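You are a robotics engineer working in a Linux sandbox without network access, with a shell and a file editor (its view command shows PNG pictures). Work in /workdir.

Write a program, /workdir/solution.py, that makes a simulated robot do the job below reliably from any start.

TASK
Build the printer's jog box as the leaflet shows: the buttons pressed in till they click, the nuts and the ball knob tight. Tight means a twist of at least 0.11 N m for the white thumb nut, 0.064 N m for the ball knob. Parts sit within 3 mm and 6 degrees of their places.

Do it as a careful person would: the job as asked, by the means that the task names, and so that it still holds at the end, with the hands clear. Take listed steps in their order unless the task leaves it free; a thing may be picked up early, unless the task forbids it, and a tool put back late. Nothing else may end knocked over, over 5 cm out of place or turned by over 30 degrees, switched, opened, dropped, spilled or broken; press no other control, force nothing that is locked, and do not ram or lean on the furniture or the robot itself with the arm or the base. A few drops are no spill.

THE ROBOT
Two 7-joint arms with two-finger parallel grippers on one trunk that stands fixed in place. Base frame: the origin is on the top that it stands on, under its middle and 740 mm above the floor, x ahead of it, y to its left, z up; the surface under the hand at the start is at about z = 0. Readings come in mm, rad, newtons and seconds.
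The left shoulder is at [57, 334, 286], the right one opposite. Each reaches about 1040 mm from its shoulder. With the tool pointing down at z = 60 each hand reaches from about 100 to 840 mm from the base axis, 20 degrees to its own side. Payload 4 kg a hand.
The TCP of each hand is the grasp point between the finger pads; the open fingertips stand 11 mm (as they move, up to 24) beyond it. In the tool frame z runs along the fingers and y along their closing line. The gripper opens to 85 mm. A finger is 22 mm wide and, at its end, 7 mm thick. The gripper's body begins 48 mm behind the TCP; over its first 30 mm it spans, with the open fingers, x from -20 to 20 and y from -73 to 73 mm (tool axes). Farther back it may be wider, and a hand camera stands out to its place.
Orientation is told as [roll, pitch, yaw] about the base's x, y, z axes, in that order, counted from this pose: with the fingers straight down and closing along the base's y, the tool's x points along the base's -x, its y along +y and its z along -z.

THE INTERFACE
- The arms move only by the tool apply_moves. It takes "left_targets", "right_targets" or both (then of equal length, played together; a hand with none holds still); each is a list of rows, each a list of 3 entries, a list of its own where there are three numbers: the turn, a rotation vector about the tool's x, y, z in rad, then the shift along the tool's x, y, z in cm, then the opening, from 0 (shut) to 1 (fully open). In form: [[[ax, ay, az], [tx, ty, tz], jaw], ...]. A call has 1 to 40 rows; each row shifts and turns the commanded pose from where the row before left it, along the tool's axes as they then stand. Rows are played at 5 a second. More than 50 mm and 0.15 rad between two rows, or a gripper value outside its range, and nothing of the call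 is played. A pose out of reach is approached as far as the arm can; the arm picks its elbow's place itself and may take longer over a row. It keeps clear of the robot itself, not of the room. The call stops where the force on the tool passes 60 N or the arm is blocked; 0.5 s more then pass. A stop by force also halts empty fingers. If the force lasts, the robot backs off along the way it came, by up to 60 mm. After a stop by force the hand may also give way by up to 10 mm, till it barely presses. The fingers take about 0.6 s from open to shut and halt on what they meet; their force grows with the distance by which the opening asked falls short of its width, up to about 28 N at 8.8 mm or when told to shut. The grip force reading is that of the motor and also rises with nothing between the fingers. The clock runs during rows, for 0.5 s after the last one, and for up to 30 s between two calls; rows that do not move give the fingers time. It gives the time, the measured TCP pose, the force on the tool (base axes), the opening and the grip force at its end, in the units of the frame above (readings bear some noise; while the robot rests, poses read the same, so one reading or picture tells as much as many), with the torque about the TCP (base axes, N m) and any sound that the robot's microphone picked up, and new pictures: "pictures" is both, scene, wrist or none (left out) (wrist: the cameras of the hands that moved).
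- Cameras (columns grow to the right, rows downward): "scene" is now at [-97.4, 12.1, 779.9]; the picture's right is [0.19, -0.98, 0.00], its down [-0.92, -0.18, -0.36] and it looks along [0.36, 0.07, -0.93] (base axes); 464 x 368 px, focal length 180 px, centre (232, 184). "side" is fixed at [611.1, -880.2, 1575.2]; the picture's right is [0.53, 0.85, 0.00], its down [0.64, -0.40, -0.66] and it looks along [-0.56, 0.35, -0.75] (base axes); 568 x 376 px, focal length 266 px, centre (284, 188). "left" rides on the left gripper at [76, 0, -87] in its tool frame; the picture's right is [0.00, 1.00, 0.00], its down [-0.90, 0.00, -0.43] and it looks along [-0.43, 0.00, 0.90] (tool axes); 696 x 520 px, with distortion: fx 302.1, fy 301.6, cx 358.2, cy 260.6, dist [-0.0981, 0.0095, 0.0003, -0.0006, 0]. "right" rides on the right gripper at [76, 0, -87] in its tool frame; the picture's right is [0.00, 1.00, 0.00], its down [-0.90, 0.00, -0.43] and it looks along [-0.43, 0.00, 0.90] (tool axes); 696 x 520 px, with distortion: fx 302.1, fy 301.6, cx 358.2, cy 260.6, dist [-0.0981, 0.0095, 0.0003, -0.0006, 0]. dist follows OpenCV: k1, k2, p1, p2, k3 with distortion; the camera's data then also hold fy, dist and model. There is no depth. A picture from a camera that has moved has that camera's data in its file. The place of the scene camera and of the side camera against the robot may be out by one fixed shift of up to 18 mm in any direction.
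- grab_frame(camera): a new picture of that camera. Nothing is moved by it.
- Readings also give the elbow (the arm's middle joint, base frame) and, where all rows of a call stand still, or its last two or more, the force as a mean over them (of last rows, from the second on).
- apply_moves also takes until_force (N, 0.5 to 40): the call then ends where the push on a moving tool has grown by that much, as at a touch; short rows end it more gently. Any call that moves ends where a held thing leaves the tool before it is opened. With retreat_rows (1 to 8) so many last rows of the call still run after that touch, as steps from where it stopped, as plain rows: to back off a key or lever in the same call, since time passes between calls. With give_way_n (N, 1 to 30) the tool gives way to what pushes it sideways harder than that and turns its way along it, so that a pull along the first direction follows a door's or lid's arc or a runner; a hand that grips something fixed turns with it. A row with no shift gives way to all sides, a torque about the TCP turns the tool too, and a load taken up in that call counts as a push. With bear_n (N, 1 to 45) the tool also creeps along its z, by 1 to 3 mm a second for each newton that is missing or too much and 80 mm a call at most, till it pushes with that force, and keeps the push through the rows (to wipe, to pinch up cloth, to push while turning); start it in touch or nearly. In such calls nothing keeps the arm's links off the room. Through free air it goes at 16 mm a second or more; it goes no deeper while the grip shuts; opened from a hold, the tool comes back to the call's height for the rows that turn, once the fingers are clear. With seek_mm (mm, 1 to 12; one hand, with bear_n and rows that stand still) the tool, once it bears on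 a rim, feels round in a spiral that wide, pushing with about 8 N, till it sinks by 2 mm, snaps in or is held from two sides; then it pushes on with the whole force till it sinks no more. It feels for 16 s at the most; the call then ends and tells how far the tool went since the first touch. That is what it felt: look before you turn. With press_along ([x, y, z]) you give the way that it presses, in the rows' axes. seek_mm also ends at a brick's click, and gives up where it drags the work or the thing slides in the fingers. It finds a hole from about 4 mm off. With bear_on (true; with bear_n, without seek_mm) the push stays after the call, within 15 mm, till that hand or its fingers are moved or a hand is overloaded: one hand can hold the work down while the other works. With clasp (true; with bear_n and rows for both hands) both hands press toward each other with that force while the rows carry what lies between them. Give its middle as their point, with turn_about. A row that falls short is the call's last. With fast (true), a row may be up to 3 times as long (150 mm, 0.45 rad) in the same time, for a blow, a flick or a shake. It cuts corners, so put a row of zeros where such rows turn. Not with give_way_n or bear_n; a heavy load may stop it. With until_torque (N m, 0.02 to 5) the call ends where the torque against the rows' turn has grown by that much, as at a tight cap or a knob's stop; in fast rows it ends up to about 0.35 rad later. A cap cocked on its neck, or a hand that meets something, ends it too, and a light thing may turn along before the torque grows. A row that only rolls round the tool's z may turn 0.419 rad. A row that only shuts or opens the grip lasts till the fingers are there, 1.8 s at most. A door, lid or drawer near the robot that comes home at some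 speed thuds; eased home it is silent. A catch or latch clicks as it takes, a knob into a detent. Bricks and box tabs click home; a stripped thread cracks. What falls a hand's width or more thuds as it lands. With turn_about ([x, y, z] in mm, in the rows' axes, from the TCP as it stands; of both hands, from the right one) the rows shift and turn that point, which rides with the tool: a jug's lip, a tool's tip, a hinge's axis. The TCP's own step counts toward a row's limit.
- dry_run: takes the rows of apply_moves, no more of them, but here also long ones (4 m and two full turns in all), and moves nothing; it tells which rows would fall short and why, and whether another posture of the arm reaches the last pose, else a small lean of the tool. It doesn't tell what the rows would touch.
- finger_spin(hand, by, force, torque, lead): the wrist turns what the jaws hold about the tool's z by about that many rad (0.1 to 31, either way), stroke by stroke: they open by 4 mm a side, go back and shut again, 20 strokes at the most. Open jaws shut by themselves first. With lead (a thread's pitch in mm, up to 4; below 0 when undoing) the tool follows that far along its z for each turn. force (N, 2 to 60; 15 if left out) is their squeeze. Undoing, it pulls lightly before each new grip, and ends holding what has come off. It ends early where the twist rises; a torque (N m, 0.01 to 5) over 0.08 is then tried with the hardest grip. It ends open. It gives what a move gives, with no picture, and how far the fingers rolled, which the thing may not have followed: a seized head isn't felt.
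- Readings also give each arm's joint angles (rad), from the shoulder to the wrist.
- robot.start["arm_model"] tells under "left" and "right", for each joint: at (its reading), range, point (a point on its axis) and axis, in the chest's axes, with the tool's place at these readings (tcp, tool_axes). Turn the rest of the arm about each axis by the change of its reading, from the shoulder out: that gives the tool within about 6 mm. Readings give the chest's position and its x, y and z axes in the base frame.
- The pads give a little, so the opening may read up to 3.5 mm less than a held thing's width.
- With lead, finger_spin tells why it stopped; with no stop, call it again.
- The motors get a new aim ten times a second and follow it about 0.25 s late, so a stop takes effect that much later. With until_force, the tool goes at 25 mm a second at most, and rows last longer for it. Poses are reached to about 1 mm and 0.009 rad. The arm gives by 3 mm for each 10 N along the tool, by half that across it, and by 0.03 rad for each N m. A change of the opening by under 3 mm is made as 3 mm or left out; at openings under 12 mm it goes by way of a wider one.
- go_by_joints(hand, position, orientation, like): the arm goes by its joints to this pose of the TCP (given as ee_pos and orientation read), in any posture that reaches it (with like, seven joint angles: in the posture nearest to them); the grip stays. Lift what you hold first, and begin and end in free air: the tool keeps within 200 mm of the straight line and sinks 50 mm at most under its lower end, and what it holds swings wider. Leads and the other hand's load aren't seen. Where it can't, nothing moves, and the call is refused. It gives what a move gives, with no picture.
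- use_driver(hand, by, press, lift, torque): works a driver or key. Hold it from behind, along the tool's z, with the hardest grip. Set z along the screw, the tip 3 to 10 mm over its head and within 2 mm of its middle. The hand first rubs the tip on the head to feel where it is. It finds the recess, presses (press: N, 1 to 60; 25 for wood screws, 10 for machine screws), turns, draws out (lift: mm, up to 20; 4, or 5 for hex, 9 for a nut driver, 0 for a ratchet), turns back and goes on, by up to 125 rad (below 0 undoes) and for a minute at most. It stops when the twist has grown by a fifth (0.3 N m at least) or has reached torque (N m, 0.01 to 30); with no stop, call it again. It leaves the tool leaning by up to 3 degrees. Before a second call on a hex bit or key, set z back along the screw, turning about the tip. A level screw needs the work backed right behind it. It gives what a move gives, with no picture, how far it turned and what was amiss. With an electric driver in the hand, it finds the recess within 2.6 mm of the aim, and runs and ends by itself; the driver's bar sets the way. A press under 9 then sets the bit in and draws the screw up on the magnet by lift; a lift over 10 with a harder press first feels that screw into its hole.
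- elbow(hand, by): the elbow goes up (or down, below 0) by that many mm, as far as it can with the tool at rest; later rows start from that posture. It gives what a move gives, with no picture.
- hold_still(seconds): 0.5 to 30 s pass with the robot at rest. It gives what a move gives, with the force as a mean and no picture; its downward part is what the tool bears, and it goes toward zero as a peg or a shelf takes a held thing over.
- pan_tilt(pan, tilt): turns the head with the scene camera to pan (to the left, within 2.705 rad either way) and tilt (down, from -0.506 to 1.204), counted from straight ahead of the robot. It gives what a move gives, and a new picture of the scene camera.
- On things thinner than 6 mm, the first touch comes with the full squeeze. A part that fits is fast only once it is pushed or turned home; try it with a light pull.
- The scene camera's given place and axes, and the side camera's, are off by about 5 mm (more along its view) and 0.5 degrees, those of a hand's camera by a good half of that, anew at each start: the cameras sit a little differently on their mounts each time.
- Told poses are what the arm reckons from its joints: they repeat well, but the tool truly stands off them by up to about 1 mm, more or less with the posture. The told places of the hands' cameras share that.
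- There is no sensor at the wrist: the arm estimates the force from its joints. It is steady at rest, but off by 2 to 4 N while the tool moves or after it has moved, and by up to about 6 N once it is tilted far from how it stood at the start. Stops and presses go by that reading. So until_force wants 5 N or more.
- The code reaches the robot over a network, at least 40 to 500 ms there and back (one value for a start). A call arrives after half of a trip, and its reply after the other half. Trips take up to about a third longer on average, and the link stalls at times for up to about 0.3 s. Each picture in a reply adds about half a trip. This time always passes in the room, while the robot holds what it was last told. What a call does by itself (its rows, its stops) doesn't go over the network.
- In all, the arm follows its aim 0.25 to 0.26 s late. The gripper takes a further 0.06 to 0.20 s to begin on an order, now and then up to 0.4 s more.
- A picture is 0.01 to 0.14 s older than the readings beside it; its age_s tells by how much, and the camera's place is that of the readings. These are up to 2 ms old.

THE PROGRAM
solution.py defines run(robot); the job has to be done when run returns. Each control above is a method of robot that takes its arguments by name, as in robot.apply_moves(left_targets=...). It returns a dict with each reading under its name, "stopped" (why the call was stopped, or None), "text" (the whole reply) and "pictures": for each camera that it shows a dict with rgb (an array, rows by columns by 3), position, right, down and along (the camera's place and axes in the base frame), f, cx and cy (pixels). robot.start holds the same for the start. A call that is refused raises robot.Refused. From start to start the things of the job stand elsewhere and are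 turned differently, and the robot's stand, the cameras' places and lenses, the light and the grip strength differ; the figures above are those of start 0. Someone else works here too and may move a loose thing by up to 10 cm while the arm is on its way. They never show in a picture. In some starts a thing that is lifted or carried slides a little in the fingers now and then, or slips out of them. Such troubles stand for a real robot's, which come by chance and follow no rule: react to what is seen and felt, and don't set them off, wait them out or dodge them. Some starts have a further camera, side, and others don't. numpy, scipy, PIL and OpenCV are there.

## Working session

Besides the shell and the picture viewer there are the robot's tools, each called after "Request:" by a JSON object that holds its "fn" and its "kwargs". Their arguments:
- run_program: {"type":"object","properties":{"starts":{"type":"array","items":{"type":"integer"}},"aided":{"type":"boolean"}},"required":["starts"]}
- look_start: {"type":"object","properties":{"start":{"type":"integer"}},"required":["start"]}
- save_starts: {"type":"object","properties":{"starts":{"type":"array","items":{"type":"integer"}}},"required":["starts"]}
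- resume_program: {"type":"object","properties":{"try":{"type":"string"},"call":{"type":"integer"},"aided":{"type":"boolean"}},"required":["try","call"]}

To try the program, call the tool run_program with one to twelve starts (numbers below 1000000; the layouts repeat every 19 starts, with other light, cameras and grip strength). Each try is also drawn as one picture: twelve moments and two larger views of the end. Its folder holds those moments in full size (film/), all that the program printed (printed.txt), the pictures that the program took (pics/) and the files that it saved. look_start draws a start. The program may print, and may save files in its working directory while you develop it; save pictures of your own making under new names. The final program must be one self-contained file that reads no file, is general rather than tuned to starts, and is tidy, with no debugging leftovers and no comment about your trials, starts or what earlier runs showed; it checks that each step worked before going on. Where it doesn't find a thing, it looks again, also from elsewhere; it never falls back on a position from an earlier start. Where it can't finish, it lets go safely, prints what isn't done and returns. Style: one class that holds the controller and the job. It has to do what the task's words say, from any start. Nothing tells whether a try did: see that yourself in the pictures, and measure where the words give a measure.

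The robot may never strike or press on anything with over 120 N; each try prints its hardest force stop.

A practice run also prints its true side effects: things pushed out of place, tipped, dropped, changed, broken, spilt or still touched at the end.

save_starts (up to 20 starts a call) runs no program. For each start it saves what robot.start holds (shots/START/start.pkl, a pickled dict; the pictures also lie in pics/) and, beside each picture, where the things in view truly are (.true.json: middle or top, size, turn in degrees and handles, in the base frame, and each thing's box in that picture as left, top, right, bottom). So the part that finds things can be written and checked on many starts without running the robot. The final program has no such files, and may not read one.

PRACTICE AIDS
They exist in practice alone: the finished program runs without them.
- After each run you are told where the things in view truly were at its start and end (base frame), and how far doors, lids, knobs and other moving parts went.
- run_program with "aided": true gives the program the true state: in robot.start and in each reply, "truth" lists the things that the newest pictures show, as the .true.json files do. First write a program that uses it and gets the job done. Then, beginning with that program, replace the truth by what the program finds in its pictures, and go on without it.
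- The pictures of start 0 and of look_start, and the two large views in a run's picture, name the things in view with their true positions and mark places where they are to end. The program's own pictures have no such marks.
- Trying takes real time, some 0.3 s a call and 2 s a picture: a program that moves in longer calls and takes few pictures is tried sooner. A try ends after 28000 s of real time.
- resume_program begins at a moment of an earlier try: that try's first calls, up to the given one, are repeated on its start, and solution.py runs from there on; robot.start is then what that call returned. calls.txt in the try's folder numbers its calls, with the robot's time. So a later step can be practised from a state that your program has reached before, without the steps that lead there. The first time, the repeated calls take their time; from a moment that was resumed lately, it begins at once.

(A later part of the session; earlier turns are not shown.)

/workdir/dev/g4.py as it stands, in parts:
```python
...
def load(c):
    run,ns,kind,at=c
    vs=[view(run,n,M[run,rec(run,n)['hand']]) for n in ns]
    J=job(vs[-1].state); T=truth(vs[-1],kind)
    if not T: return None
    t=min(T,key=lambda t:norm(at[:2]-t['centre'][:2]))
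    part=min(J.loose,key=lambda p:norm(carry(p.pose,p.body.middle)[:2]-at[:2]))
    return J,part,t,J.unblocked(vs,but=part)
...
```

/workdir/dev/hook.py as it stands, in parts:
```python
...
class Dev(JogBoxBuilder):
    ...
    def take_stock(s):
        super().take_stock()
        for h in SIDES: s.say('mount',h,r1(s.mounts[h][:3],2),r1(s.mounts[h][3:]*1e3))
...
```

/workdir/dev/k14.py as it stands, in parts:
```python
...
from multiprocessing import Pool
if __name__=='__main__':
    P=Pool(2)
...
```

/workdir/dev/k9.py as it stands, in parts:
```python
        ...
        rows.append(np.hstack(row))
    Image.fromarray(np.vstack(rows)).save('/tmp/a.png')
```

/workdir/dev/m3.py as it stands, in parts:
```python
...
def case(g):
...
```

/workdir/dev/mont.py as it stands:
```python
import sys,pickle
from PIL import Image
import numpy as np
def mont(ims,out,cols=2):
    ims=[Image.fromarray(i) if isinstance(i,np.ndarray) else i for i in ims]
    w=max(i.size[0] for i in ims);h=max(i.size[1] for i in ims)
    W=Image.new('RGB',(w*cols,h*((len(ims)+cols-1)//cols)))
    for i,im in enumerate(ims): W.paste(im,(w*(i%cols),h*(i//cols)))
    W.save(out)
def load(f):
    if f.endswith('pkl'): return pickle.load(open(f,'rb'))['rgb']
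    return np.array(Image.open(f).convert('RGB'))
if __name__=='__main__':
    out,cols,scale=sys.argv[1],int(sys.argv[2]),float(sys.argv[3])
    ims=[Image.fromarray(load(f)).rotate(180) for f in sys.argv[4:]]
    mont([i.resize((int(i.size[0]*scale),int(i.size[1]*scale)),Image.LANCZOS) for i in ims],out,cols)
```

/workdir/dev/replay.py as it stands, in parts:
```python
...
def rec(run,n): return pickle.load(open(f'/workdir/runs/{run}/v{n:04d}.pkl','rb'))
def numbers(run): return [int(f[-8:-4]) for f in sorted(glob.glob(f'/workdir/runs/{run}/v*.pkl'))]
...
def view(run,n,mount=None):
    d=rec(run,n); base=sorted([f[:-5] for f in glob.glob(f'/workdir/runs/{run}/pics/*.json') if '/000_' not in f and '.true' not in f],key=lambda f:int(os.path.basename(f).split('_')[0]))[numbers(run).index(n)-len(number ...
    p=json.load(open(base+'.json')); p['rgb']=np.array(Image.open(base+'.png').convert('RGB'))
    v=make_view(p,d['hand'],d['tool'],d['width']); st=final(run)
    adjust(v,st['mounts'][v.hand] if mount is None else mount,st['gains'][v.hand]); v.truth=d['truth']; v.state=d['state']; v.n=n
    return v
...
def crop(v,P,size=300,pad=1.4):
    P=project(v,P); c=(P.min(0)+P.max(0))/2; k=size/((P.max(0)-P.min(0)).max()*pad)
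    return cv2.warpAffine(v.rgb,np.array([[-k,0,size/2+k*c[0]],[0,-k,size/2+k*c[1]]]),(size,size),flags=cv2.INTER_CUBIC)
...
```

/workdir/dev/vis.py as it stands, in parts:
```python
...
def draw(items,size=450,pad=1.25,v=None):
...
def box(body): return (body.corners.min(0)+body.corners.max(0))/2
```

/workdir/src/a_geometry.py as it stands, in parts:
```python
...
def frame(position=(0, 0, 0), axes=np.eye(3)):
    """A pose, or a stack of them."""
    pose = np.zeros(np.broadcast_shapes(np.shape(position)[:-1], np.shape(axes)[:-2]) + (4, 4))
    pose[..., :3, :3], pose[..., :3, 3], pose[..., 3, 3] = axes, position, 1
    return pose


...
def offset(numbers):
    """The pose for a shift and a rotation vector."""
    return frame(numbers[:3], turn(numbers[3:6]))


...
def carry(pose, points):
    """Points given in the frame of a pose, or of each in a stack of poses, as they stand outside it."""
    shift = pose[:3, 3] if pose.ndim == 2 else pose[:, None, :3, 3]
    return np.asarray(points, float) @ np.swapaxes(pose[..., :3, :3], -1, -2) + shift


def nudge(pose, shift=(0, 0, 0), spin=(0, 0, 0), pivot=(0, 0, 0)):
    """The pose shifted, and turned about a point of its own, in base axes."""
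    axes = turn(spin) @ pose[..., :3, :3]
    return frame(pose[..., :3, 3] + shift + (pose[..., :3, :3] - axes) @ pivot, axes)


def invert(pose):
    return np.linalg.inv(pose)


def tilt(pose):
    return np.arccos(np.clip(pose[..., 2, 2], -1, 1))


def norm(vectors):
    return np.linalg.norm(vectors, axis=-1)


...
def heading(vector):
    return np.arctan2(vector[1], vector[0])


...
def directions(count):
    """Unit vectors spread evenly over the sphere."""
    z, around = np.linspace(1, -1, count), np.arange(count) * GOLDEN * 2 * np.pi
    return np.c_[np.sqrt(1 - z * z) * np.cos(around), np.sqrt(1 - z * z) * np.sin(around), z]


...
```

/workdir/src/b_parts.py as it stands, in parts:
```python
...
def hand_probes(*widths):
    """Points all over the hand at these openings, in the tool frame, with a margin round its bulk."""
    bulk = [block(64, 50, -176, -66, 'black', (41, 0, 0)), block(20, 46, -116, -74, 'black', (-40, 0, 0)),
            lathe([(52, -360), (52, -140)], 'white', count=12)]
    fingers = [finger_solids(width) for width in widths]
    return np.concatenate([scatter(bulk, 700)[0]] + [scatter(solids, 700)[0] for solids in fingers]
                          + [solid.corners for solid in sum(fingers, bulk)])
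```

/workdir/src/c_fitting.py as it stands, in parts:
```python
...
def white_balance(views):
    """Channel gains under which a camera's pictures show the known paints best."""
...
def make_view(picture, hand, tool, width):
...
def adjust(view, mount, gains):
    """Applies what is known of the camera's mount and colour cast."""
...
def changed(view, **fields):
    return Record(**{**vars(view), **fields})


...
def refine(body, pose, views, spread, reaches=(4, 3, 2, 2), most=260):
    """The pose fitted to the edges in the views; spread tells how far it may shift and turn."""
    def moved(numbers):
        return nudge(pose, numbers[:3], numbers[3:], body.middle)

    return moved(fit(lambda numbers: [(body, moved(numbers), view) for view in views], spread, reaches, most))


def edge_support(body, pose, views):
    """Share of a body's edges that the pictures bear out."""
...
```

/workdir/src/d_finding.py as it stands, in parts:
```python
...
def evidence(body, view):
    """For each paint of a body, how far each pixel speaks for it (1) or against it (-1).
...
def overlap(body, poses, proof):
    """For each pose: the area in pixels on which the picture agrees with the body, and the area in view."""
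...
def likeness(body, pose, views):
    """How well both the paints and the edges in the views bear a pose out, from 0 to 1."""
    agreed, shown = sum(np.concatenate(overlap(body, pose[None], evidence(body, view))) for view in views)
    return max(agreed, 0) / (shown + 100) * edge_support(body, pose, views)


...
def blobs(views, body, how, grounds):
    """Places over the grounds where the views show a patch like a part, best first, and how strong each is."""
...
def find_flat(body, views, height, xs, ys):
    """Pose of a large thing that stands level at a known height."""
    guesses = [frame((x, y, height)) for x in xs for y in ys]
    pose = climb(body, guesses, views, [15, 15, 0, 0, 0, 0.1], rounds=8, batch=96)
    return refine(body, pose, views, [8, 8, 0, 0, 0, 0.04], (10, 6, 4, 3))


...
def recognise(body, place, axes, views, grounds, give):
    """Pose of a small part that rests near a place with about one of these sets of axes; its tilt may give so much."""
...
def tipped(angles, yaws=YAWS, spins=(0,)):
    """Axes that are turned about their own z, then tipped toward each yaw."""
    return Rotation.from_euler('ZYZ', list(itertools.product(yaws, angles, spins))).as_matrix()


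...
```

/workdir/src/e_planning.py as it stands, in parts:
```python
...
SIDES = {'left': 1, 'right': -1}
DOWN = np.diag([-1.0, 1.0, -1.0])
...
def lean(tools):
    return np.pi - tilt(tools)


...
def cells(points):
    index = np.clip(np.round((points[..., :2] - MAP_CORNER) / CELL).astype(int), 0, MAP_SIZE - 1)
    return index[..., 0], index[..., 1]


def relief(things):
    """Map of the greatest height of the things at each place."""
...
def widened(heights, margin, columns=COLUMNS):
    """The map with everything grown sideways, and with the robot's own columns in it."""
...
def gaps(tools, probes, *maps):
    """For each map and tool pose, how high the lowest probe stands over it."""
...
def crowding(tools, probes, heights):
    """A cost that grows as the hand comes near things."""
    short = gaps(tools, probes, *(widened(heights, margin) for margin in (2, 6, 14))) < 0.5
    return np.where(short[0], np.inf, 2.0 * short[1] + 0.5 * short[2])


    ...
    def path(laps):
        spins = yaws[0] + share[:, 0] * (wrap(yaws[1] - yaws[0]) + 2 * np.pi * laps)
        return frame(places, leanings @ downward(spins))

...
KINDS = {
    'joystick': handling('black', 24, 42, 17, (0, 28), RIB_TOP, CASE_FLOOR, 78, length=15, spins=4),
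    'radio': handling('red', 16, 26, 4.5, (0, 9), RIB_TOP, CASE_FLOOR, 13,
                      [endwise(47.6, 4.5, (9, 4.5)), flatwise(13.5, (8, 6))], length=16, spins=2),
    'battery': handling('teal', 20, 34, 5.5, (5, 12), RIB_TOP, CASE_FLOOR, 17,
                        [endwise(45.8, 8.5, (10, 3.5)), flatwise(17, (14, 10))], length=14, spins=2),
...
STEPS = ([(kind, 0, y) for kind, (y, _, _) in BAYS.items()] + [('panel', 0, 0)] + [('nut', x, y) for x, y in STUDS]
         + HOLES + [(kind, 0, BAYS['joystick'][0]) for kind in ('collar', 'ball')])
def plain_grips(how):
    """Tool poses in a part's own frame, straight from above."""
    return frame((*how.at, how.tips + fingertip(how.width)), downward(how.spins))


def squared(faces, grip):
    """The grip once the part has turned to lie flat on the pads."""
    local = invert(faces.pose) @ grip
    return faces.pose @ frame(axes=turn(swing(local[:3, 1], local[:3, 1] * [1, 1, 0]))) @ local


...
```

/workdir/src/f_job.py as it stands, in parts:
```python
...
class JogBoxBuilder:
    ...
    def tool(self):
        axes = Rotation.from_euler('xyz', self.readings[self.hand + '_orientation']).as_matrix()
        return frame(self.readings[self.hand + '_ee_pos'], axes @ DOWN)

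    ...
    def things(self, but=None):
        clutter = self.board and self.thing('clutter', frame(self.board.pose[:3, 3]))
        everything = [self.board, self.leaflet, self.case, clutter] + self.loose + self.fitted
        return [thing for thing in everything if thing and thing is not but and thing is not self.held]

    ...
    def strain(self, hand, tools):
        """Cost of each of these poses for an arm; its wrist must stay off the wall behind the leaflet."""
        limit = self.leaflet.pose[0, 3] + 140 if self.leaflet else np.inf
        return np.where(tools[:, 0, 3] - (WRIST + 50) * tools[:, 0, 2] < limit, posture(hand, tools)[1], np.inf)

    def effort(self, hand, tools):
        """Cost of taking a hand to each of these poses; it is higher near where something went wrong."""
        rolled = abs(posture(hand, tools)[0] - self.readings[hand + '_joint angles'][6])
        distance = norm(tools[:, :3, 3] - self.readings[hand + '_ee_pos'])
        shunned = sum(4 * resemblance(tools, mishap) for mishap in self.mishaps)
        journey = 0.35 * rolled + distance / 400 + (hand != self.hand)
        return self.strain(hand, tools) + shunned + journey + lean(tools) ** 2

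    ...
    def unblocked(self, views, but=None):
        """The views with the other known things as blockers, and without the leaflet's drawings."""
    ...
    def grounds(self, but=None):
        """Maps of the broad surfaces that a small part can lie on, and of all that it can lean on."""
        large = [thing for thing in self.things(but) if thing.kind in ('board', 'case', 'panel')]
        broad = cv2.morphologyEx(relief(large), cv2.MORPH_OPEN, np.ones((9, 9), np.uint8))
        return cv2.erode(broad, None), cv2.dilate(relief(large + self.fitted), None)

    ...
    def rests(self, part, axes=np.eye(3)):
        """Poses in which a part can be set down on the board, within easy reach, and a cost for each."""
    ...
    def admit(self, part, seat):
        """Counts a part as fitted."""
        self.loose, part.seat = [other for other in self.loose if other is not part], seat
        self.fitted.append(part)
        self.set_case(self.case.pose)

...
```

```bash
cd /workdir/dev; cat vis.py | head -60; ls ../runs/024_start105/pics | grep png | sed -n 1,60p | tr '\n' ' '; python - <<'E'
from replay import *
v=view('023_start59',numbers('023_start59')[3]); print((invert(v.tool)@v.told).round(4), v.hand)
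v=view('023_start59',numbers('023_start59')[6]); print((invert(v.tool)@v.told).round(4), v.hand)
E
```

```text
import sys,pickle,os,glob,time
sys.path.insert(0,os.path.dirname(__file__))
from mont import *
for _f in sorted(glob.glob('/workdir/src/[a-f]_*.py')): exec(compile(open(_f).read(),_f,'exec'))
N={'ball knob':'ball','battery block':'battery','black push button':'black button','dust collar':'collar','green push button':'green button','jog box case':'case','joystick unit':'joystick','radio module':'radio','stop button':'stop button','white push button':'white button','white thumb nut':'nut','yellow push button':'yellow button','button panel':'panel','jog box leaflet':'leaflet','jog box parts board':'board'}
def tpose(t): return frame([*t['centre'][:2],t['foot_top_z'][0]],turn([0,0,np.radians(t['yaw']+90)]))
def raw(f):
    d=pickle.load(open(f,'rb')); v=make_view(d,d.get('hand'),frame(*d['tool']),d['width']); v.rgb=d['rgb']; v.truth=d.get('truth'); return v
def load_views(fs,mount=np.zeros(6),gains=None):
    vs=[raw(f) for f in fs]
    if gains is None: gains=white_balance(vs)
    for v in vs: adjust(v,mount,gains); v.gains=gains
    return vs
def mounted(v,m):
    w=changed(v,pose=v.told@frame(m[:3],turn(m[3:6])))
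    if len(m)>6: w.focal=v.focal*(1+m[6])
    return w
def draw(items,size=450,pad=1.25,v=None):
    v=v or items[0][2]; lines=[contour(*it,most=500) for it in items]
    P=np.concatenate([project(v,carry(it[1],it[0].corners)) for it in items]); c=(P.min(0)+P.max(0))/2; r=(P.max(0)-P.min(0)).max()/2*pad
    k=size/(2*r); M=np.array([[-k,0,size/2+k*c[0]],[0,-k,size/2+k*c[1]]])
    im=cv2.warpAffine(v.rgb if hasattr(v,'rgb') else v.smooth.astype(np.uint8),M,(size,size),flags=cv2.INTER_CUBIC)
    for l in lines:
        for p,o in zip(l.pixels,l.outer):
            q=M@[*p,1]; cv2.circle(im,(int(q[0]*16),int(q[1]*16)),12,(255,0,255) if o else (0,255,0),-1,cv2.LINE_AA,4)
    return im
def resid(it,reach=2):
    l=contour(*it); o,w=nearest_edges(it[2],l,reach); g=w>0.5
    return len(o),round(g.mean(),2),round(float(np.median(abs(o[g]))),2)
PC=dict(board=(110,130,150),wood=(150,120,80),mat=(30,90,70),white=(255,255,255),black=(0,0,0),blue=(0,0,255),teal=(0,220,220),green=(0,255,0),yellow=(255,255,0),orange=(255,128,0),red=(255,0,0))
def paintmap(v):
    rest=1-sum(s/255 for s in v.shares.values())
    im=sum((s/255)[...,None]*np.array(PC[k]) for k,s in v.shares.items())+rest[...,None]*[255,0,255]
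    return (im*v.clear[...,None]+(1-v.clear[...,None])*60).astype(np.uint8)[::-1,::-1]
def ortho(v,c,z,hx,hy,res=0.25,grid=10):
    Xs,Ys=np.meshgrid(np.arange(hx,-hx-1e-6,-res),np.arange(hy,-hy-1e-6,-res),indexing='ij')
    uv=project(v,np.stack([Xs+c[0],Ys+c[1],Xs*0+z],-1)).astype(np.float32)
    im=cv2.remap(v.rgb,uv[...,0],uv[...,1],cv2.INTER_CUBIC)
    if grid:
        for x in range(-int(hx//grid)*grid,int(hx)+1,grid):
            for y in range(-int(hy//grid)*grid,int(hy)+1,grid):
                cv2.circle(im,(int((hy-y)/res),int((hx-x)/res)),2 if x and y else 3,(255,0,0) if x and y else (0,0,255),-1)
    return im

def box(body): return (body.corners.min(0)+body.corners.max(0))/2
000_left.png 000_right.png 000_scene.png 000_side.png 008_left.png 012_left.png 015_left.png 019_left.png 025_right.png 028_right.png 032_right.png 035_right.png 039_right.png 043_right.png 046_right.png 050_right.png 056_left.png 060_left.png 063_left.png 067_left.png 071_left.png 075_left.png 081_left.png 099_left.png 102_left.png 107_left.png 117_left.png 122_left.png 135_left.png 138_left.png 145_right.png 154_right.png 159_right.png 163_right.png 182_left.png 185_left.png 190_left.png 207_left.png 210_left.png 215_left.png 227_left.png 231_left.png 246_left.png 249_left.png 259_left.png 262_left.png 265_left.png 269_left.png 278_left.png 281_left.png 285_left.png 288_left.png 297_left.png 301_left.png 304_left.png 307_left.png 317_left.png 320_left.png 323_left.png 326_left.png [[ 1.20000e-03 -9.02600e-01 -4.30500e-01  7.65722e+01]
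 [ 1.00000e+00  2.00000e-04  2.20000e-03  3.18700e-01]
 [-1.90000e-03 -4.30500e-01  9.02600e-01 -8.68385e+01]
 [ 0.00000e+00  0.00000e+00  0.00000e+00  1.00000e+00]] left
[[ 1.80000e-03 -9.03100e-01 -4.29400e-01  7.62686e+01]
 [ 1.00000e+00  1.50000e-03  9.00000e-04  7.71500e-01]
 [-2.00000e-04 -4.29400e-01  9.03100e-01 -8.65492e+01]
 [ 0.00000e+00  0.00000e+00  0.00000e+00  1.00000e+00]] right
```

```bash
cd /workdir/dev; cat > fin.py <<'E'
"""replay of pictures from a FINAL-build run (no state dumps)"""
from replay import *
CAM=frame((76.4,0.5,-86.7),Rotation.from_matrix([[0,-.9026,-.4305],[1,0,0],[0,-.4305,.9026]]).as_matrix())
def shots(run): return sorted([(int(os.path.basename(f).split('_')[0]),os.path.basename(f)[:-5].split('_')[1],f[:-5]) for f in glob.glob(f'/workdir/runs/{run}/pics/*.json') if '/000_' not in f and '.true' not in f])
def fview(shot,width=85,J=None):
    n,hand,base=shot; p=json.load(open(base+'.json')); p['rgb']=np.array(Image.open(base+'.png').convert('RGB'))
    told=frame(p['position'],Rotation.from_matrix(np.c_[p['right'],p['down'],p['along']]).as_matrix())
    v=make_view(p,hand,told@invert(CAM),width); v.n=n
    if J and hand in J.gains: adjust(v,J.mounts[hand],J.gains[hand])
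    return v
def stock(run):
    sh=shots(run)
    class Fake(JogBoxBuilder):
        def travel(s,goal,beyond=()): return True
        def park(s): pass
        def look(s):
            v=fview(sh.pop(0),85,s); assert v.hand==s.hand; s.V.append(v); return v
    R=Record(start=rec('023_start59',numbers('023_start59')[0])['state']['readings']); J=Fake(R); J.V=[]; J.take_stock(); return J
def desc(t):
    return '%s %s tilt %.0f yaw %.1f'%(t.kind,carry(t.pose,box(t.body)).round(1),np.degrees(tilt(t.pose)),np.degrees(heading(t.pose[:3,0])))
E
cat > f1.py <<'E'
from fin import *
run='024_start105'; J=stock(run)
for t in J.things(): print(desc(t))
print(J.mounts,J.gains)
panel=J.loose[0]; sh={s[0]:s for s in shots(run)}
ims=[]
for pr in ((227,231),(246,249),(259,262)):
    V=J.unblocked([fview(sh[n],85,J) for n in pr],but=panel)
    pose=refine(panel.body,panel.pose,V,[4,4,2,.02,.02,.03],(10,6,4,3,2))
    print(pr,desc(changed(panel,pose=pose)),likeness(panel.body,pose,V),edge_support(panel.body,pose,V))
    ims+=[draw([(panel.body,pose,v)],400) for v in V]
Image.fromarray(np.concatenate([np.concatenate(ims[:3],1),np.concatenate(ims[3:],1)])).save('/tmp/a.png')
E
rm -f /tmp/a.png; timeout 300 python f1.py
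```

```text
board [341.4  98.8  10. ] tilt 0 yaw -0.3
leaflet [615.1 133.8 132.5] tilt 0 yaw 2.8
case [340.6 100.5  36.5] tilt 0 yaw -0.2
clutter [633.4  98.8  70. ] tilt 0 yaw 0.0
panel [408.1 349.5  32.3] tilt 0 yaw -0.2
joystick [120.3 232.2  39.5] tilt 0 yaw 172.6
ball [ 398.8 -209.2   23.2] tilt 2 yaw 89.5
radio [233.  418.9  16. ] tilt 1 yaw -62.7
green button [ 112.6 -174.6   14. ] tilt 1 yaw 134.9
stop button [ 132.4 -258.3   20. ] tilt 1 yaw -75.4
battery [270.8 305.7  17.3] tilt 2 yaw -50.5
black button [ 302.5 -296.2   12.8] tilt 85 yaw -33.9
yellow button [ 274.8 -222.6   22.7] tilt 2 yaw 51.6
black button [ 94.1 -61.   13.5] tilt 1 yaw 137.6
nut [462.9  31.1  15.2] tilt 1 yaw 58.1
collar [ 479.4 -147.7   13.7] tilt 2 yaw -151.6
white button [ 197.9 -305.    14.4] tilt 1 yaw 113.6
nut [380.1 -79.   14.8] tilt 1 yaw 7.0
{'left': array([ 2.21782363e+00,  6.81805419e-01, -4.15789561e+00, -2.20121165e-03,
       -4.70252419e-04, -8.96003335e-04]), 'right': array([ 3.24400163e+00,  2.55004727e+00,  8.11804264e-01, -2.66017698e-03,
        3.23904063e-03,  8.04099231e-04])} {'left': array([1.0030333, 1.0315151, 1.0481521], dtype=float32), 'right': array([1.1715802, 1.1904762, 1.209677 ], dtype=float32)}
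(227, 231) panel [407.9 350.6  32.4] tilt 0 yaw -0.1 0.5796284841889819 0.6968137799463028
(246, 249) panel [407.2 350.3  32.4] tilt 0 yaw -0.1 0.6634012374447295 0.769749255073166
(259, 262) panel [407.6 350.2  32.3] tilt 0 yaw -0.1 0.6751579521990726 0.7831237719224383
```

View /tmp/a.png

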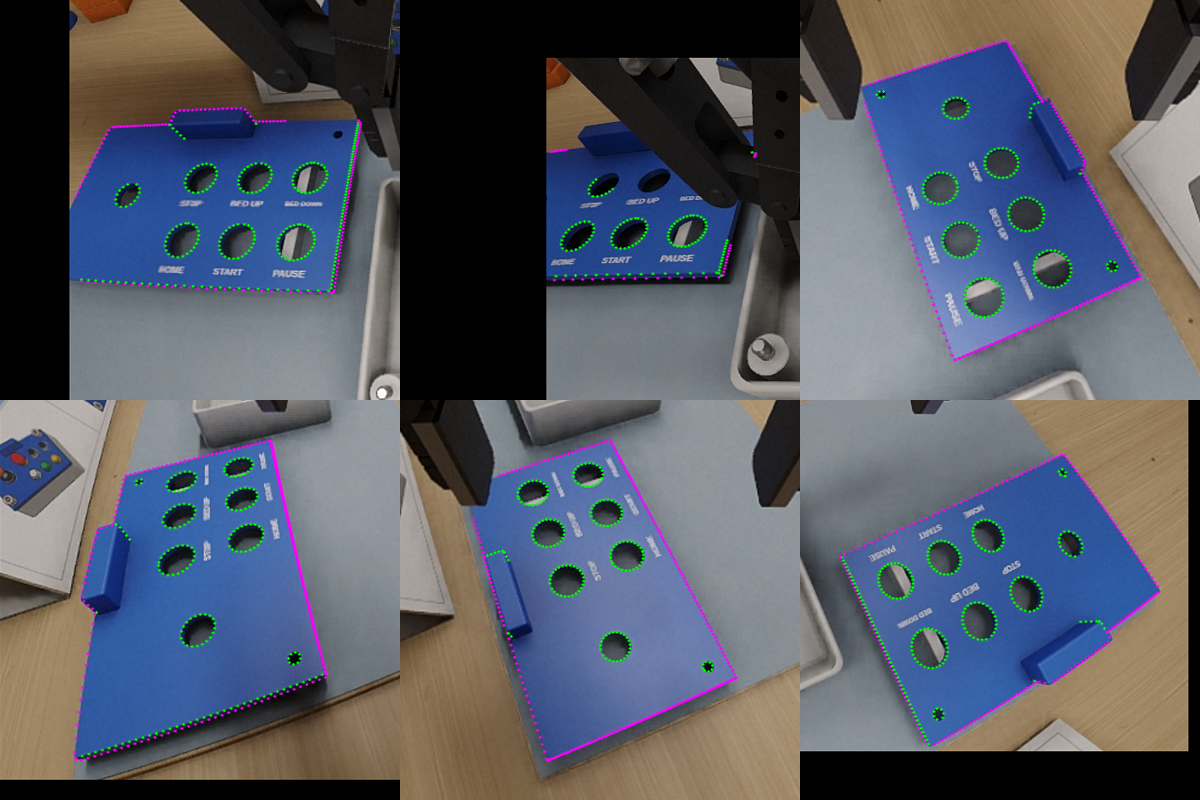

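```bash
cd /workdir/dev; cat > f2.py <<'E'
from fin import *
run='024_start105'; J=stock(run)
for k,x,y in STEPS[:3]:
    p=next(t for t in J.loose if t.kind==k); J.admit(p,J.seats(k,x,y)[0][0])
pickle.dump([(t.kind,t.pose) for t in J.things()],open('/tmp/s105.pkl','wb'))
part=J.loose[0]; how=KINDS['panel']; faces=how.pinches[0]; grips=plain_grips(how)
heights=relief(J.things(but=part)); tools=part.pose@grips
for spare in (14,7):
    pr=hand_probes(faces.width,faces.width+spare)
    print(spare,crowding(tools,pr,heights),gaps(tools,pr,*(widened(heights,m) for m in (0,2,6,14))))
    for t in tools:
        P=carry(t,pr); g=P[:,2]-widened(heights,2)[cells(P)]; i=g.argmin(); print(P[i].round(),pr[i].round(),g[i])
for h in SIDES: print(h,J.effort(h,tools),J.strain(h,tools))
seats,lowest=J.seats('panel',0,0); rests=nudge(J.case.pose@seats,(lowest+2-how.home)*Z)
for g in grips:
    ends=rests@squared(faces,g); print([J.strain(h,ends) for h in SIDES],crowding(ends,hand_probes(faces.width+7),heights))
E
timeout 300 python f2.py
```

```text
14 [0. 0.] [[19.99997679 19.99997675]
 [19.99997679 19.99997675]
 [19.99997583 19.99997583]
 [19.99997583 19.9999758 ]]
[478. 360.  28.] [-11. -14.  24.] 19.999976786209633
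[476. 356.  28.] [ 7. 12. 24.] 19.999976748801174
7 [0. 0.] [[19.99997679 19.99997675]
 [19.99997679 19.99997675]
 [19.99997583 19.99997583]
 [19.99997583 19.9999758 ]]
[478. 360.  28.] [-11. -14.  24.] 19.999976786209633
[476. 356.  28.] [ 7. 12. 24.] 19.999976748801174
left [0.95079758 2.05035501] [0. 0.]
right [inf inf] [inf inf]
[array([0.]), array([3.79036799])] [0.]
[array([1.10014836]), array([0.])] [0.]
```

```bash
cd /workdir/dev; cat > f3.py <<'E'
import fin
from fin import *
from multiprocessing import Pool
C0=CAM.copy()
def one(seed):
    r=np.random.default_rng(seed); fin.CAM=C0@offset(r.normal(size=6)*[.3,.3,.3,.001,.001,.001])
    J=stock(sys.argv[1])
    return '\n'.join([str(seed)+' '+str(J.gains)]+['  '+desc(t) for t in J.things() if t.kind in('board','leaflet','case','panel')]+['  '+' '.join('%s%s'%(t.kind[:3],t.pose[:2,3].round().astype(int)) for t in J.loose)])
for o in Pool(2).map(one,range(8)): print(o)
E
timeout 500 python f3.py 024_start105
```

```text
0 {'left': array([1.0053285, 1.0338756, 1.0505506], dtype=float32), 'right': array([1.1715802, 1.1904762, 1.209677 ], dtype=float32)}
  board [341.4  98.8  10. ] tilt 0 yaw -0.3
  leaflet [615.1 133.8 132.5] tilt 0 yaw 2.8
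  case [340.6 100.5  36.5] tilt 0 yaw -0.2
  panel [408.1 349.5  32.3] tilt 0 yaw -0.2
  pan[408 350] joy[120 232] rad[233 419] bal[ 399 -209] gre[ 112 -175] sto[ 132 -258] bat[271 306] bla[ 301 -282] yel[ 274 -223] bla[ 94 -61] col[ 479 -148] nut[463  31] nut[380 -78] whi[ 198 -305]
1 {'left': array([1.0007484, 1.0291654, 1.0457644], dtype=float32), 'right': array([1.1684889, 1.1873351, 1.2064853], dtype=float32)}
  board [341.5  98.8  10. ] tilt 0 yaw -0.3
  leaflet [449.9 245.9 132.5] tilt 0 yaw -6.4
  case [340.6 100.5  36.5] tilt 0 yaw -0.2
  panel [408.1 349.5  32.3] tilt 0 yaw -0.2
  pan[408 350] joy[120 232] bal[ 398 -209] sto[ 132 -258] rad[233 419] gre[ 112 -175] bat[271 306] yel[ 274 -223] bla[ 94 -61] col[ 479 -148] whi[ 198 -305] nut[380 -78] bla[ 303 -294] nut[536 -69]
2 {'left': array([1.0030333, 1.0315151, 1.0481521], dtype=float32), 'right': array([1.1715802, 1.1904762, 1.209677 ], dtype=float32)}
  board [341.4  98.8  10. ] tilt 0 yaw -0.3
  leaflet [615.1 133.8 132.5] tilt 0 yaw 2.8
  case [340.6 100.5  36.5] tilt 0 yaw -0.2
  panel [408.1 349.5  32.3] tilt 0 yaw -0.2
  pan[408 350] joy[120 232] bal[ 398 -209] rad[233 419] gre[ 112 -175] sto[ 132 -258] bat[271 306] bla[ 301 -282] yel[ 274 -223] bla[ 94 -61] col[ 479 -148] nut[463  31] nut[380 -79] whi[ 198 -305]
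3 {'left': array([1.0053285, 1.0338756, 1.0505506], dtype=float32), 'right': array([1.1684889, 1.1873351, 1.2064853], dtype=float32)}
  board [341.4  98.8  10. ] tilt 0 yaw -0.3
  leaflet [615.  133.8 132.5] tilt 0 yaw 2.8
  case [340.6 100.5  36.5] tilt 0 yaw -0.2
  panel [408.1 349.5  32.3] tilt 0 yaw -0.2
  pan[408 350] joy[120 232] bal[ 398 -209] rad[233 419] gre[ 112 -175] sto[ 132 -258] bat[271 305] bla[ 301 -282] bla[ 94 -61] yel[ 274 -223] nut[463  31] col[ 479 -148] whi[ 198 -305] nut[380 -78]
4 {'left': array([1.0053285, 1.0338756, 1.0505506], dtype=float32), 'right': array([1.1684889, 1.1873351, 1.2064853], dtype=float32)}
  board [341.4  98.8  10. ] tilt 0 yaw -0.3
  leaflet [615.  133.8 132.5] tilt 0 yaw 2.8
  case [340.6 100.5  36.5] tilt 0 yaw -0.2
  panel [408.1 349.5  32.3] tilt 0 yaw -0.2
  pan[408 350] joy[120 232] bal[ 399 -209] rad[233 419] sto[ 132 -258] gre[ 113 -175] bat[271 306] bla[ 301 -282] bla[ 94 -61] yel[ 274 -223] nut[463  31] col[ 479 -148] nut[380 -79] whi[ 198 -305]
5 {'left': array([1.0030333, 1.0315151, 1.0481521], dtype=float32), 'right': array([1.1684889, 1.1873351, 1.2064853], dtype=float32)}
  board [341.4  98.8  10. ] tilt 0 yaw -0.3
  leaflet [615.  133.8 132.5] tilt 0 yaw 2.7
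  case [340.6 100.5  36.5] tilt 0 yaw -0.2
  panel [408.1 349.5  32.3] tilt 0 yaw -0.2
  pan[408 350] joy[120 232] bal[ 399 -209] rad[233 419] gre[ 112 -175] sto[ 132 -258] bla[ 301 -282] bla[ 94 -61] yel[ 274 -223] col[ 479 -148] nut[463  31] whi[ 198 -305] nut[380 -79] bat[272 309]
6 {'left': array([1.0030333, 1.0315151, 1.0481521], dtype=float32), 'right': array([1.1746877, 1.1936339, 1.2128857], dtype=float32)}
  board [341.4  98.8  10. ] tilt 0 yaw -0.3
  leaflet [615.  133.  132.5] tilt 0 yaw 2.7
  case [340.6 100.5  36.5] tilt 0 yaw -0.2
  panel [408.1 349.5  32.3] tilt 0 yaw -0.2
  pan[408 350] joy[120 232] rad[233 419] bal[ 399 -209] gre[ 112 -175] sto[ 132 -258] bat[271 306] bla[ 301 -282] bla[ 94 -61] yel[ 274 -223] nut[463  31] col[ 479 -148] whi[ 198 -305] nut[380 -79]
7 {'left': array([1.0030333, 1.0315151, 1.0481521], dtype=float32), 'right': array([1.1715802, 1.1904762, 1.209677 ], dtype=float32)}
  board [341.4  98.8  10. ] tilt 0 yaw -0.3
  leaflet [615.  133.8 132.5] tilt 0 yaw 2.8
  case [340.6 100.5  36.5] tilt 0 yaw -0.2
  panel [408.1 349.5  32.3] tilt 0 yaw -0.2
  pan[408 350] joy[120 232] bal[ 398 -209] gre[ 112 -175] rad[233 419] sto[ 132 -258] bat[271 306] yel[ 274 -223] bla[ 94 -61] col[ 479 -148] nut[463  31] whi[ 198 -305] nut[380 -79] bla[ 303 -294]
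```

```bash
cd /workdir/dev; cat > f4.py <<'E'
from fin import *
from multiprocessing import Pool
def survey_views(run):
    if glob.glob(f'/workdir/runs/{run}/v0*.pkl'):
        V=[view(run,n,np.zeros(6)) for n in numbers(run)[:8]]; return V
    V=[fview(s) for s in shots(run)[:8]]
    G={h:white_balance([v for v in V if v.hand==h]) for h in SIDES}
    for v in V: adjust(v,np.zeros(6),G[v.hand])
    return V
def one(run):
    V=survey_views(run); b=S['leaflet']; out=[run]
    for x in range(420,620,40):
        t0=time.time(); p=find_flat(b,V,0,[x],range(-300,350,50))
        merit=sum(overlap(b,p[None],evidence(b,v))[0][0]*norm(v.pose[:3,3]-carry(p,b.middle))/300 for v in V)
        out.append('  %d -> %s %.1f merit %.0f like %.3f edge %.3f %.1fs'%(x,p[:2,3].round(),np.degrees(heading(p[:3,0])),merit,likeness(b,p,V),edge_support(b,p,V),time.time()-t0))
    return '\n'.join(out)
if __name__=='__main__':
    for o in Pool(2).map(one,sys.argv[1:]): print(o)
E
timeout 500 python f4.py 024_start105 024_start108 024_start109 024_start102 023_start67 023_start59
```

```text
024_start105
  420 -> [336. 255.] -4.5 merit 114897 like 0.037 edge 0.099 1.1s
  460 -> [504. 171.] -8.6 merit 98656 like 0.059 edge 0.107 1.1s
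  500 -> [523. 128.] 2.8 merit 138262 like 0.325 edge 0.394 1.0s
  540 -> [523. 129.] 2.7 merit 140768 like 0.314 edge 0.373 0.9s
  580 -> [523. 129.] 2.8 merit 140492 like 0.315 edge 0.375 1.0s
024_start108
  420 -> [335. 249.] -0.4 merit 106789 like 0.054 edge 0.160 1.2s
  460 -> [535. 103.] 0.2 merit 131845 like 0.348 edge 0.415 1.2s
  500 -> [535. 103.] 0.2 merit 131360 like 0.346 edge 0.415 1.1s
  540 -> [535. 105.] 0.2 merit 129913 like 0.294 edge 0.350 1.0s
  580 -> [535.  97.] 0.2 merit 126647 like 0.332 edge 0.414 1.1s
024_start109
  420 -> [336. 251.] -1.3 merit 104793 like 0.052 edge 0.157 1.2s
  460 -> [529. 110.] -1.5 merit 132310 like 0.405 edge 0.486 1.0s
  500 -> [534. 106.] 0.6 merit 129552 like 0.279 edge 0.341 1.0s
  540 -> [529. 109.] -1.6 merit 131766 like 0.401 edge 0.482 1.0s
  580 -> [529. 109.] -1.5 merit 131559 like 0.401 edge 0.484 1.2s
024_start102
  420 -> [481.  23.] 1.4 merit 136134 like 0.337 edge 0.440 1.1s
  460 -> [481.  23.] 1.4 merit 135862 like 0.336 edge 0.441 1.0s
  500 -> [484.  22.] 3.7 merit 134738 like 0.193 edge 0.256 1.1s
  540 -> [481.  23.] 1.4 merit 136147 like 0.337 edge 0.441 1.0s
  580 -> [516.  48.] -0.8 merit 101461 like 0.074 edge 0.114 1.1s
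023_start67
  420 -> [340. 241.] -3.9 merit 117642 like 0.034 edge 0.093 1.1s
  460 -> [500. 144.] -3.2 merit 101162 like 0.085 edge 0.150 1.0s
  500 -> [520. 131.] 2.7 merit 136112 like 0.236 edge 0.295 1.0s
  540 -> [520. 133.] 2.7 merit 137077 like 0.216 edge 0.269 1.0s
  580 -> [520. 131.] 2.7 merit 135758 like 0.224 edge 0.281 1.0s
023_start59
  420 -> [367. 172.] 1.0 merit 51482 like 0.017 edge 0.100 1.0s
  460 -> [518. -40.] 1.8 merit 124096 like 0.276 edge 0.356 0.9s
  500 -> [518. -40.] 2.0 merit 124863 like 0.274 edge 0.351 0.9s
  540 -> [521. -41.] 3.2 merit 131283 like 0.302 edge 0.364 1.0s
  580 -> [521. -43.] 3.1 merit 130777 like 0.311 edge 0.378 0.9s
```

```bash
cd /workdir/dev; cat > f5.py <<'E'
from fin import *
run='024_start107'; sh=shots(run)
L=[l.split() for l in open(f'/workdir/runs/{run}/calls.txt')]; G=[int(l[0]) for l in L if l[3]=='grab_frame']
print(len(G),len(sh))
for g,s in zip(G,sh):
    if 280<g<760:
        v=fview(s); print(g,s[0],s[1][0],v.tool[:3,3].round(1),'lean %.0f yaw %.0f'%(np.degrees(lean(v.tool)),np.degrees(heading(-v.tool[:3,0]))))
E
timeout 500 python f5.py
```

```text
214 214
289 327 r [ 370.7 -282.6   74.7] lean 0 yaw 157
292 330 r [ 438.1 -116.6   73.3] lean 0 yaw 158
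296 334 r [ 449.1 -217.9   55.9] lean 0 yaw 132
303 342 r [359.6 -77.  130.6] lean 0 yaw 150
307 346 r [389.9 -95.6  96.9] lean 0 yaw 150
311 351 r [388.9 -97.1  90.8] lean 1 yaw -1
314 355 r [387.1 -99.3  85.6] lean 1 yaw -1
322 363 r [386.6 -99.   86.8] lean 1 yaw 58
330 372 r [388.1 -64.1  93.6] lean 0 yaw 112
333 375 r [447.7 -40.3  86.9] lean 23 yaw -180
337 379 r [ 468.1 -131.5   56.7] lean 0 yaw -148
352 394 r [ 469.8 -129.5   83. ] lean 0 yaw -135
355 398 r [ 393.6 -185.    87.1] lean 23 yaw -67
358 401 r [ 345.6 -194.9   71.6] lean 0 yaw -90
361 404 r [ 499.9 -226.8   71.4] lean 0 yaw -113
364 407 r [ 435.5 -175.7   76.1] lean 23 yaw 90
368 412 r [ 435.5 -148.9   54.1] lean 0 yaw -177
377 421 r [280.   63.5 129.8] lean 0 yaw -107
381 425 r [289.1  95.5  96.1] lean 0 yaw -107
386 430 r [288.9  95.4  92.9] lean 0 yaw -107
394 438 r [289.8  95.4  94.3] lean 0 yaw -108
402 447 r [288.1  93.8  91. ] lean 0 yaw -107
410 455 r [287.6  94.1  93.2] lean 0 yaw -107
416 461 r [288.8  94.5  93.3] lean 0 yaw -107
424 469 r [288.2  96.7  95.2] lean 0 yaw -106
431 476 r [288.6  95.6  95. ] lean 0 yaw -107
436 481 r [288.7  96.7  96.3] lean 0 yaw -107
444 490 r [286.4  61.9 130.6] lean 0 yaw -92
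448 494 r [287.6  95.6  97.1] lean 0 yaw -92
456 502 r [288.3  95.6  93.6] lean 0 yaw -92
461 507 r [288.1  95.   95.5] lean 0 yaw -92
465 511 r [288.   93.2  92.5] lean 0 yaw -92
473 519 r [287.6  93.7  92.4] lean 0 yaw -92
481 527 r [287.8  91.5  94.1] lean 0 yaw -92
485 531 r [287.9  93.7  94. ] lean 0 yaw -92
489 536 r [288.3  92.1  90.8] lean 0 yaw -92
497 544 r [287.1  93.   92.9] lean 0 yaw -92
508 555 r [ 447.8 -150.6   83.9] lean 0 yaw -90
511 558 r [ 432.6 -244.2   86.5] lean 23 yaw -23
515 562 r [ 447.9 -152.    54.4] lean 0 yaw -68
522 570 r [316.1  76.1 130.7] lean 0 yaw -31
526 574 r [286.7  94.4  97.4] lean 1 yaw -31
530 578 r [287.1  93.4  94.4] lean 0 yaw -31
538 586 r [286.3  93.5  94.9] lean 0 yaw -31
546 594 r [286.6  94.   96. ] lean 0 yaw -32
554 602 r [288.  92.  93.] lean 0 yaw -31
562 610 r [287.   93.9  94.2] lean 0 yaw -31
570 619 r [285.7  93.6  95.5] lean 0 yaw -31
578 627 r [287.   93.1  93. ] lean 0 yaw -31
586 635 r [286.6  93.3  93.9] lean 0 yaw -31
595 644 r [315.7  75.5 129.4] lean 0 yaw -31
599 648 r [287.6  93.3  95.6] lean 0 yaw -31
607 657 r [288.4  93.1  90.3] lean 0 yaw 38
612 663 r [287.2  93.6  87.3] lean 1 yaw 38
615 667 r [287.6  92.7  85.7] lean 0 yaw 37
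622 675 r [288.3  92.2  86.8] lean 0 yaw 38
627 681 r [288.5  92.4  86.5] lean 0 yaw 37
631 686 r [288.2  92.1  86.4] lean 1 yaw 37
638 693 r [287.5  92.4  85.3] lean 1 yaw 37
643 699 r [288.1  93.4 127.2] lean 0 yaw 134
655 711 r [287.7  92.5  86.8] lean 1 yaw 33
659 716 r [289.1  92.3  85.8] lean 1 yaw 33
662 719 r [286.6  91.7  85.6] lean 1 yaw 33
669 727 r [286.9  92.8  85.3] lean 0 yaw 33
673 731 r [287.1  91.4  85.8] lean 1 yaw 33
680 739 r [287.7  91.1  85.5] lean 0 yaw 32
687 746 r [286.6  91.6  85.4] lean 1 yaw 33
694 753 r [322.6 127.6 210.1] lean 0 yaw 135
697 756 r [ 380.5 -110.9  159.4] lean 23 yaw 113
700 759 r [ 440.3 -209.5  249.9] lean 0 yaw -29
703 762 r [ 259.5 -170.4  249.3] lean 6 yaw -90
706 765 r [ 299.3 -278.9  249.1] lean 6 yaw -178
709 769 r [ 341.1 -369.2  249.9] lean 12 yaw 108
714 774 l [439.8 209.5 250.8] lean 0 yaw 29
717 777 l [260.7 170.5 249.9] lean 6 yaw 90
720 780 l [299.6 279.7 249.9] lean 6 yaw 177
723 783 l [339.  370.  250.4] lean 11 yaw -108
726 786 l [278.  192.6 129.1] lean 0 yaw 158
729 789 l [191.   61.5 129. ] lean 0 yaw 135
733 793 l [313.7 104.7  99.1] lean 50 yaw 28
745 805 l [294.  156.   88.7] lean 0 yaw 113
748 808 l [273.3 247.1  93. ] lean 23 yaw 180
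751 811 l [286.1 191.5  75.9] lean 23 yaw -135
754 814 l [220.4  81.7  72.7] lean 0 yaw -180
757 818 l [178.2 191.8  85.7] lean 23 yaw 90
```

```bash
cd /workdir/dev; cat > f6.py <<'E'
from fin import *
run=sys.argv[1]; sh={s[0]:s for s in shots(run)}; ims=[]
for a in sys.argv[2:]:
    n,*p=a.split(':'); v=fview(sh[int(n)])
    P=np.array([float(x) for x in p[0].split(',')]) if p else carry(v.tool,[0,0,24])
    im=crop(v,P+directions(30)*(28 if p else 25),300,1.0); cv2.putText(im,n,(4,18),0,0.6,(255,0,255),2); ims.append(im)
while len(ims)%4: ims.append(0*ims[0])
Image.fromarray(np.concatenate([np.concatenate(ims[i:i+4],1) for i in range(0,len(ims),4)])).save('/tmp/a.png')
E
rm -f /tmp/a.png; timeout 500 python f6.py 024_start107 342 346 372:492,52,11 375:492,52,11 379 394:440,-150,15 398:440,-150,15 404:440,-150,15 412 421 425 430 447 657 693 699:288,92,66
```

```text
(no output)
```

View /tmp/a.png

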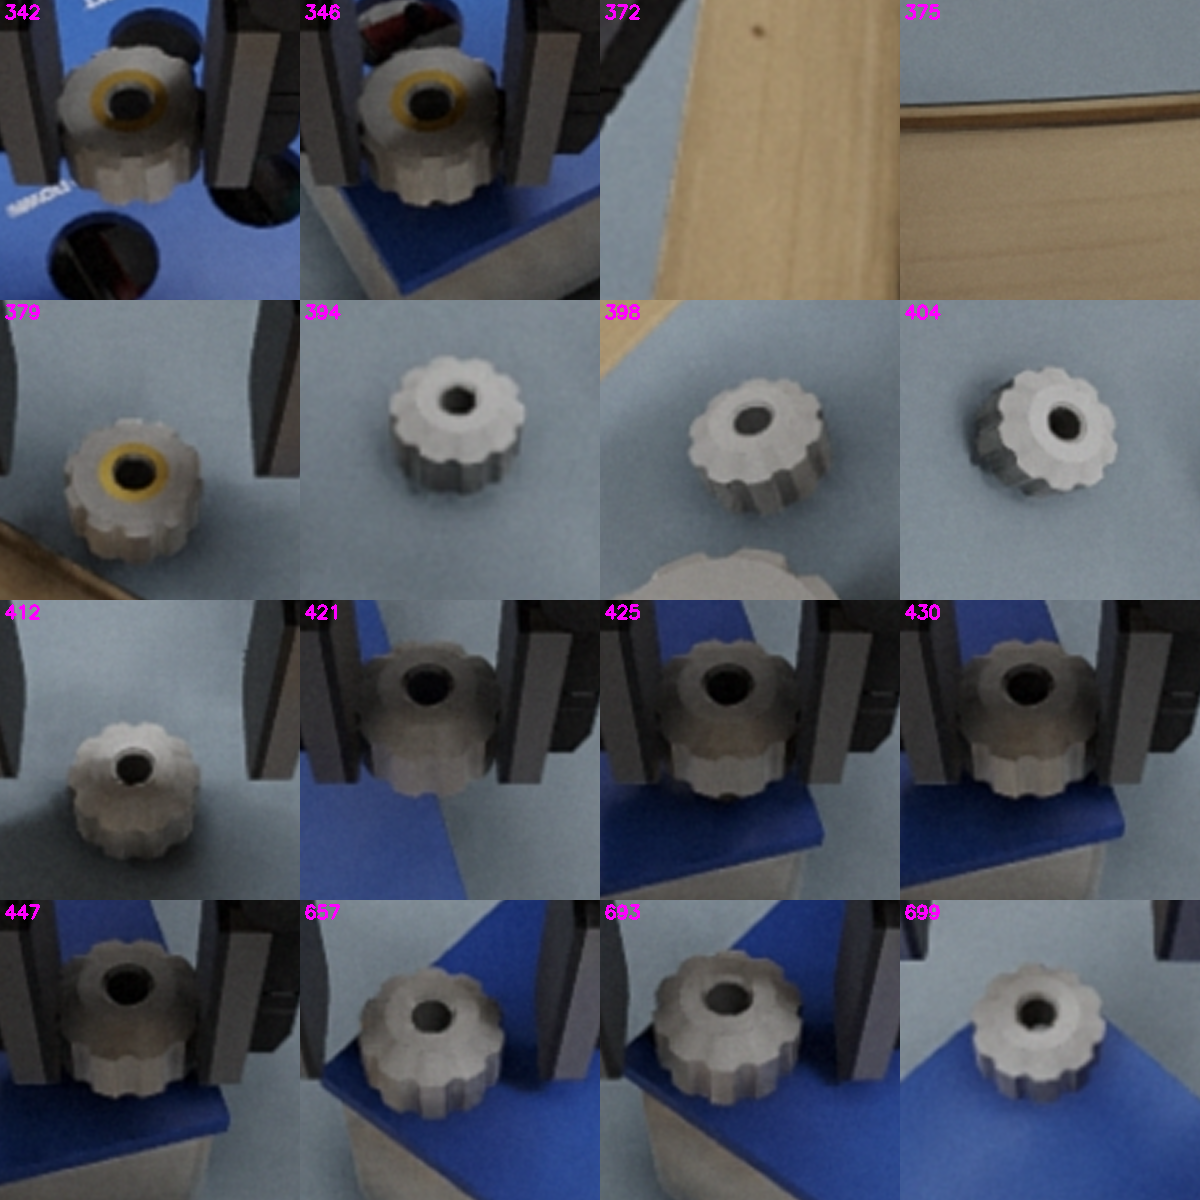

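```bash
cd /workdir/dev
for s in 100 101 102 103 104 105 106 107 108 109 110 111; do echo $s $(stat -c %y ../runs/024_start$s/pics/000_left.png | cut -c12-19) $(stat -c %y ../runs/024_start$s/printed.txt | cut -c12-19) $(ls -t --time-style=+%T -l ../runs/024_start$s/pics | sed -n 2p | awk '{print $6}'); done
cat > f7.py <<'E'
from fin import *
run='024_start107'; J=stock(run); sh={s[0]:s for s in shots(run)}
for k,x,y in STEPS[:5]:
    p=next(t for t in J.loose if t.kind==k); J.admit(p,J.seats(k,x,y)[0][0])
J.loose=[t for t in J.loose if t.kind!='nut']
b=S['nut']; g=J.grounds()
for ns,place in (((394,398),(435,-149,15)),((401,404,407),(435,-149,15)),((555,558),(448,-152,15)),((324,327),(449,-218,15)),((327,330),(449,-218,15)),((372,375),(468,-131,15))):
    if ns[0] not in sh: continue
    V=J.unblocked([fview(sh[n],85,J) for n in ns]); out=[]
    pl,st=blobs(V,b,KINDS['nut'],g); place=pl[norm(pl-place).argmin()]
    for ax in (tipped([0]),tipped([np.pi])):
        p=recognise(b,place,ax,V,g,0); ag=sum(np.concatenate(overlap(b,p[None],evidence(b,v))) for v in V)
        out.append('%s like %.3f edge %.3f paint %.3f'%(carry(p,b.middle).round(1),likeness(b,p,V),edge_support(b,p,V),ag[0]/ag[1]))
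    print(ns,*out,sep='\n  ')
E
timeout 300 python f7.py
```

```text
100 00:00:00 16:08:15 00:00:00
101 00:00:00 15:40:10 00:00:00
102 00:00:00 15:39:36 00:00:00
103 00:00:00 15:44:36 00:00:00
104 00:00:00 15:32:37 00:00:00
105 00:00:00 16:33:19 00:00:00
106 00:00:00 15:33:22 00:00:00
107 00:00:00 17:16:45 00:00:00
108 00:00:00 15:34:23 00:00:00
109 00:00:00 15:32:36 00:00:00
110 00:00:00 15:32:36 00:00:00
111 00:00:00 16:20:48 00:00:00
(394, 398)
  [ 435.6 -149.    14. ] like 0.264 edge 0.447 paint 0.612
  [ 435.8 -149.1   14.7] like 0.303 edge 0.438 paint 0.715
(401, 404, 407)
  [ 435.8 -149.4   13.5] like 0.258 edge 0.423 paint 0.623
  [ 435.7 -149.4   14.3] like 0.304 edge 0.422 paint 0.736
(555, 558)
  [ 448.5 -152.6   14. ] like 0.267 edge 0.423 paint 0.653
  [ 448.6 -152.5   14.6] like 0.320 edge 0.429 paint 0.771
(327, 330)
  [ 449.1 -218.5   15.9] like 0.310 edge 0.479 paint 0.670
  [ 448.9 -218.8   16.4] like 0.205 edge 0.401 paint 0.526
(372, 375)
  [ 468.9 -132.    15.9] like 0.304 edge 0.476 paint 0.660
  [ 468.9 -132.3   15.8] like 0.168 edge 0.353 paint 0.492
```

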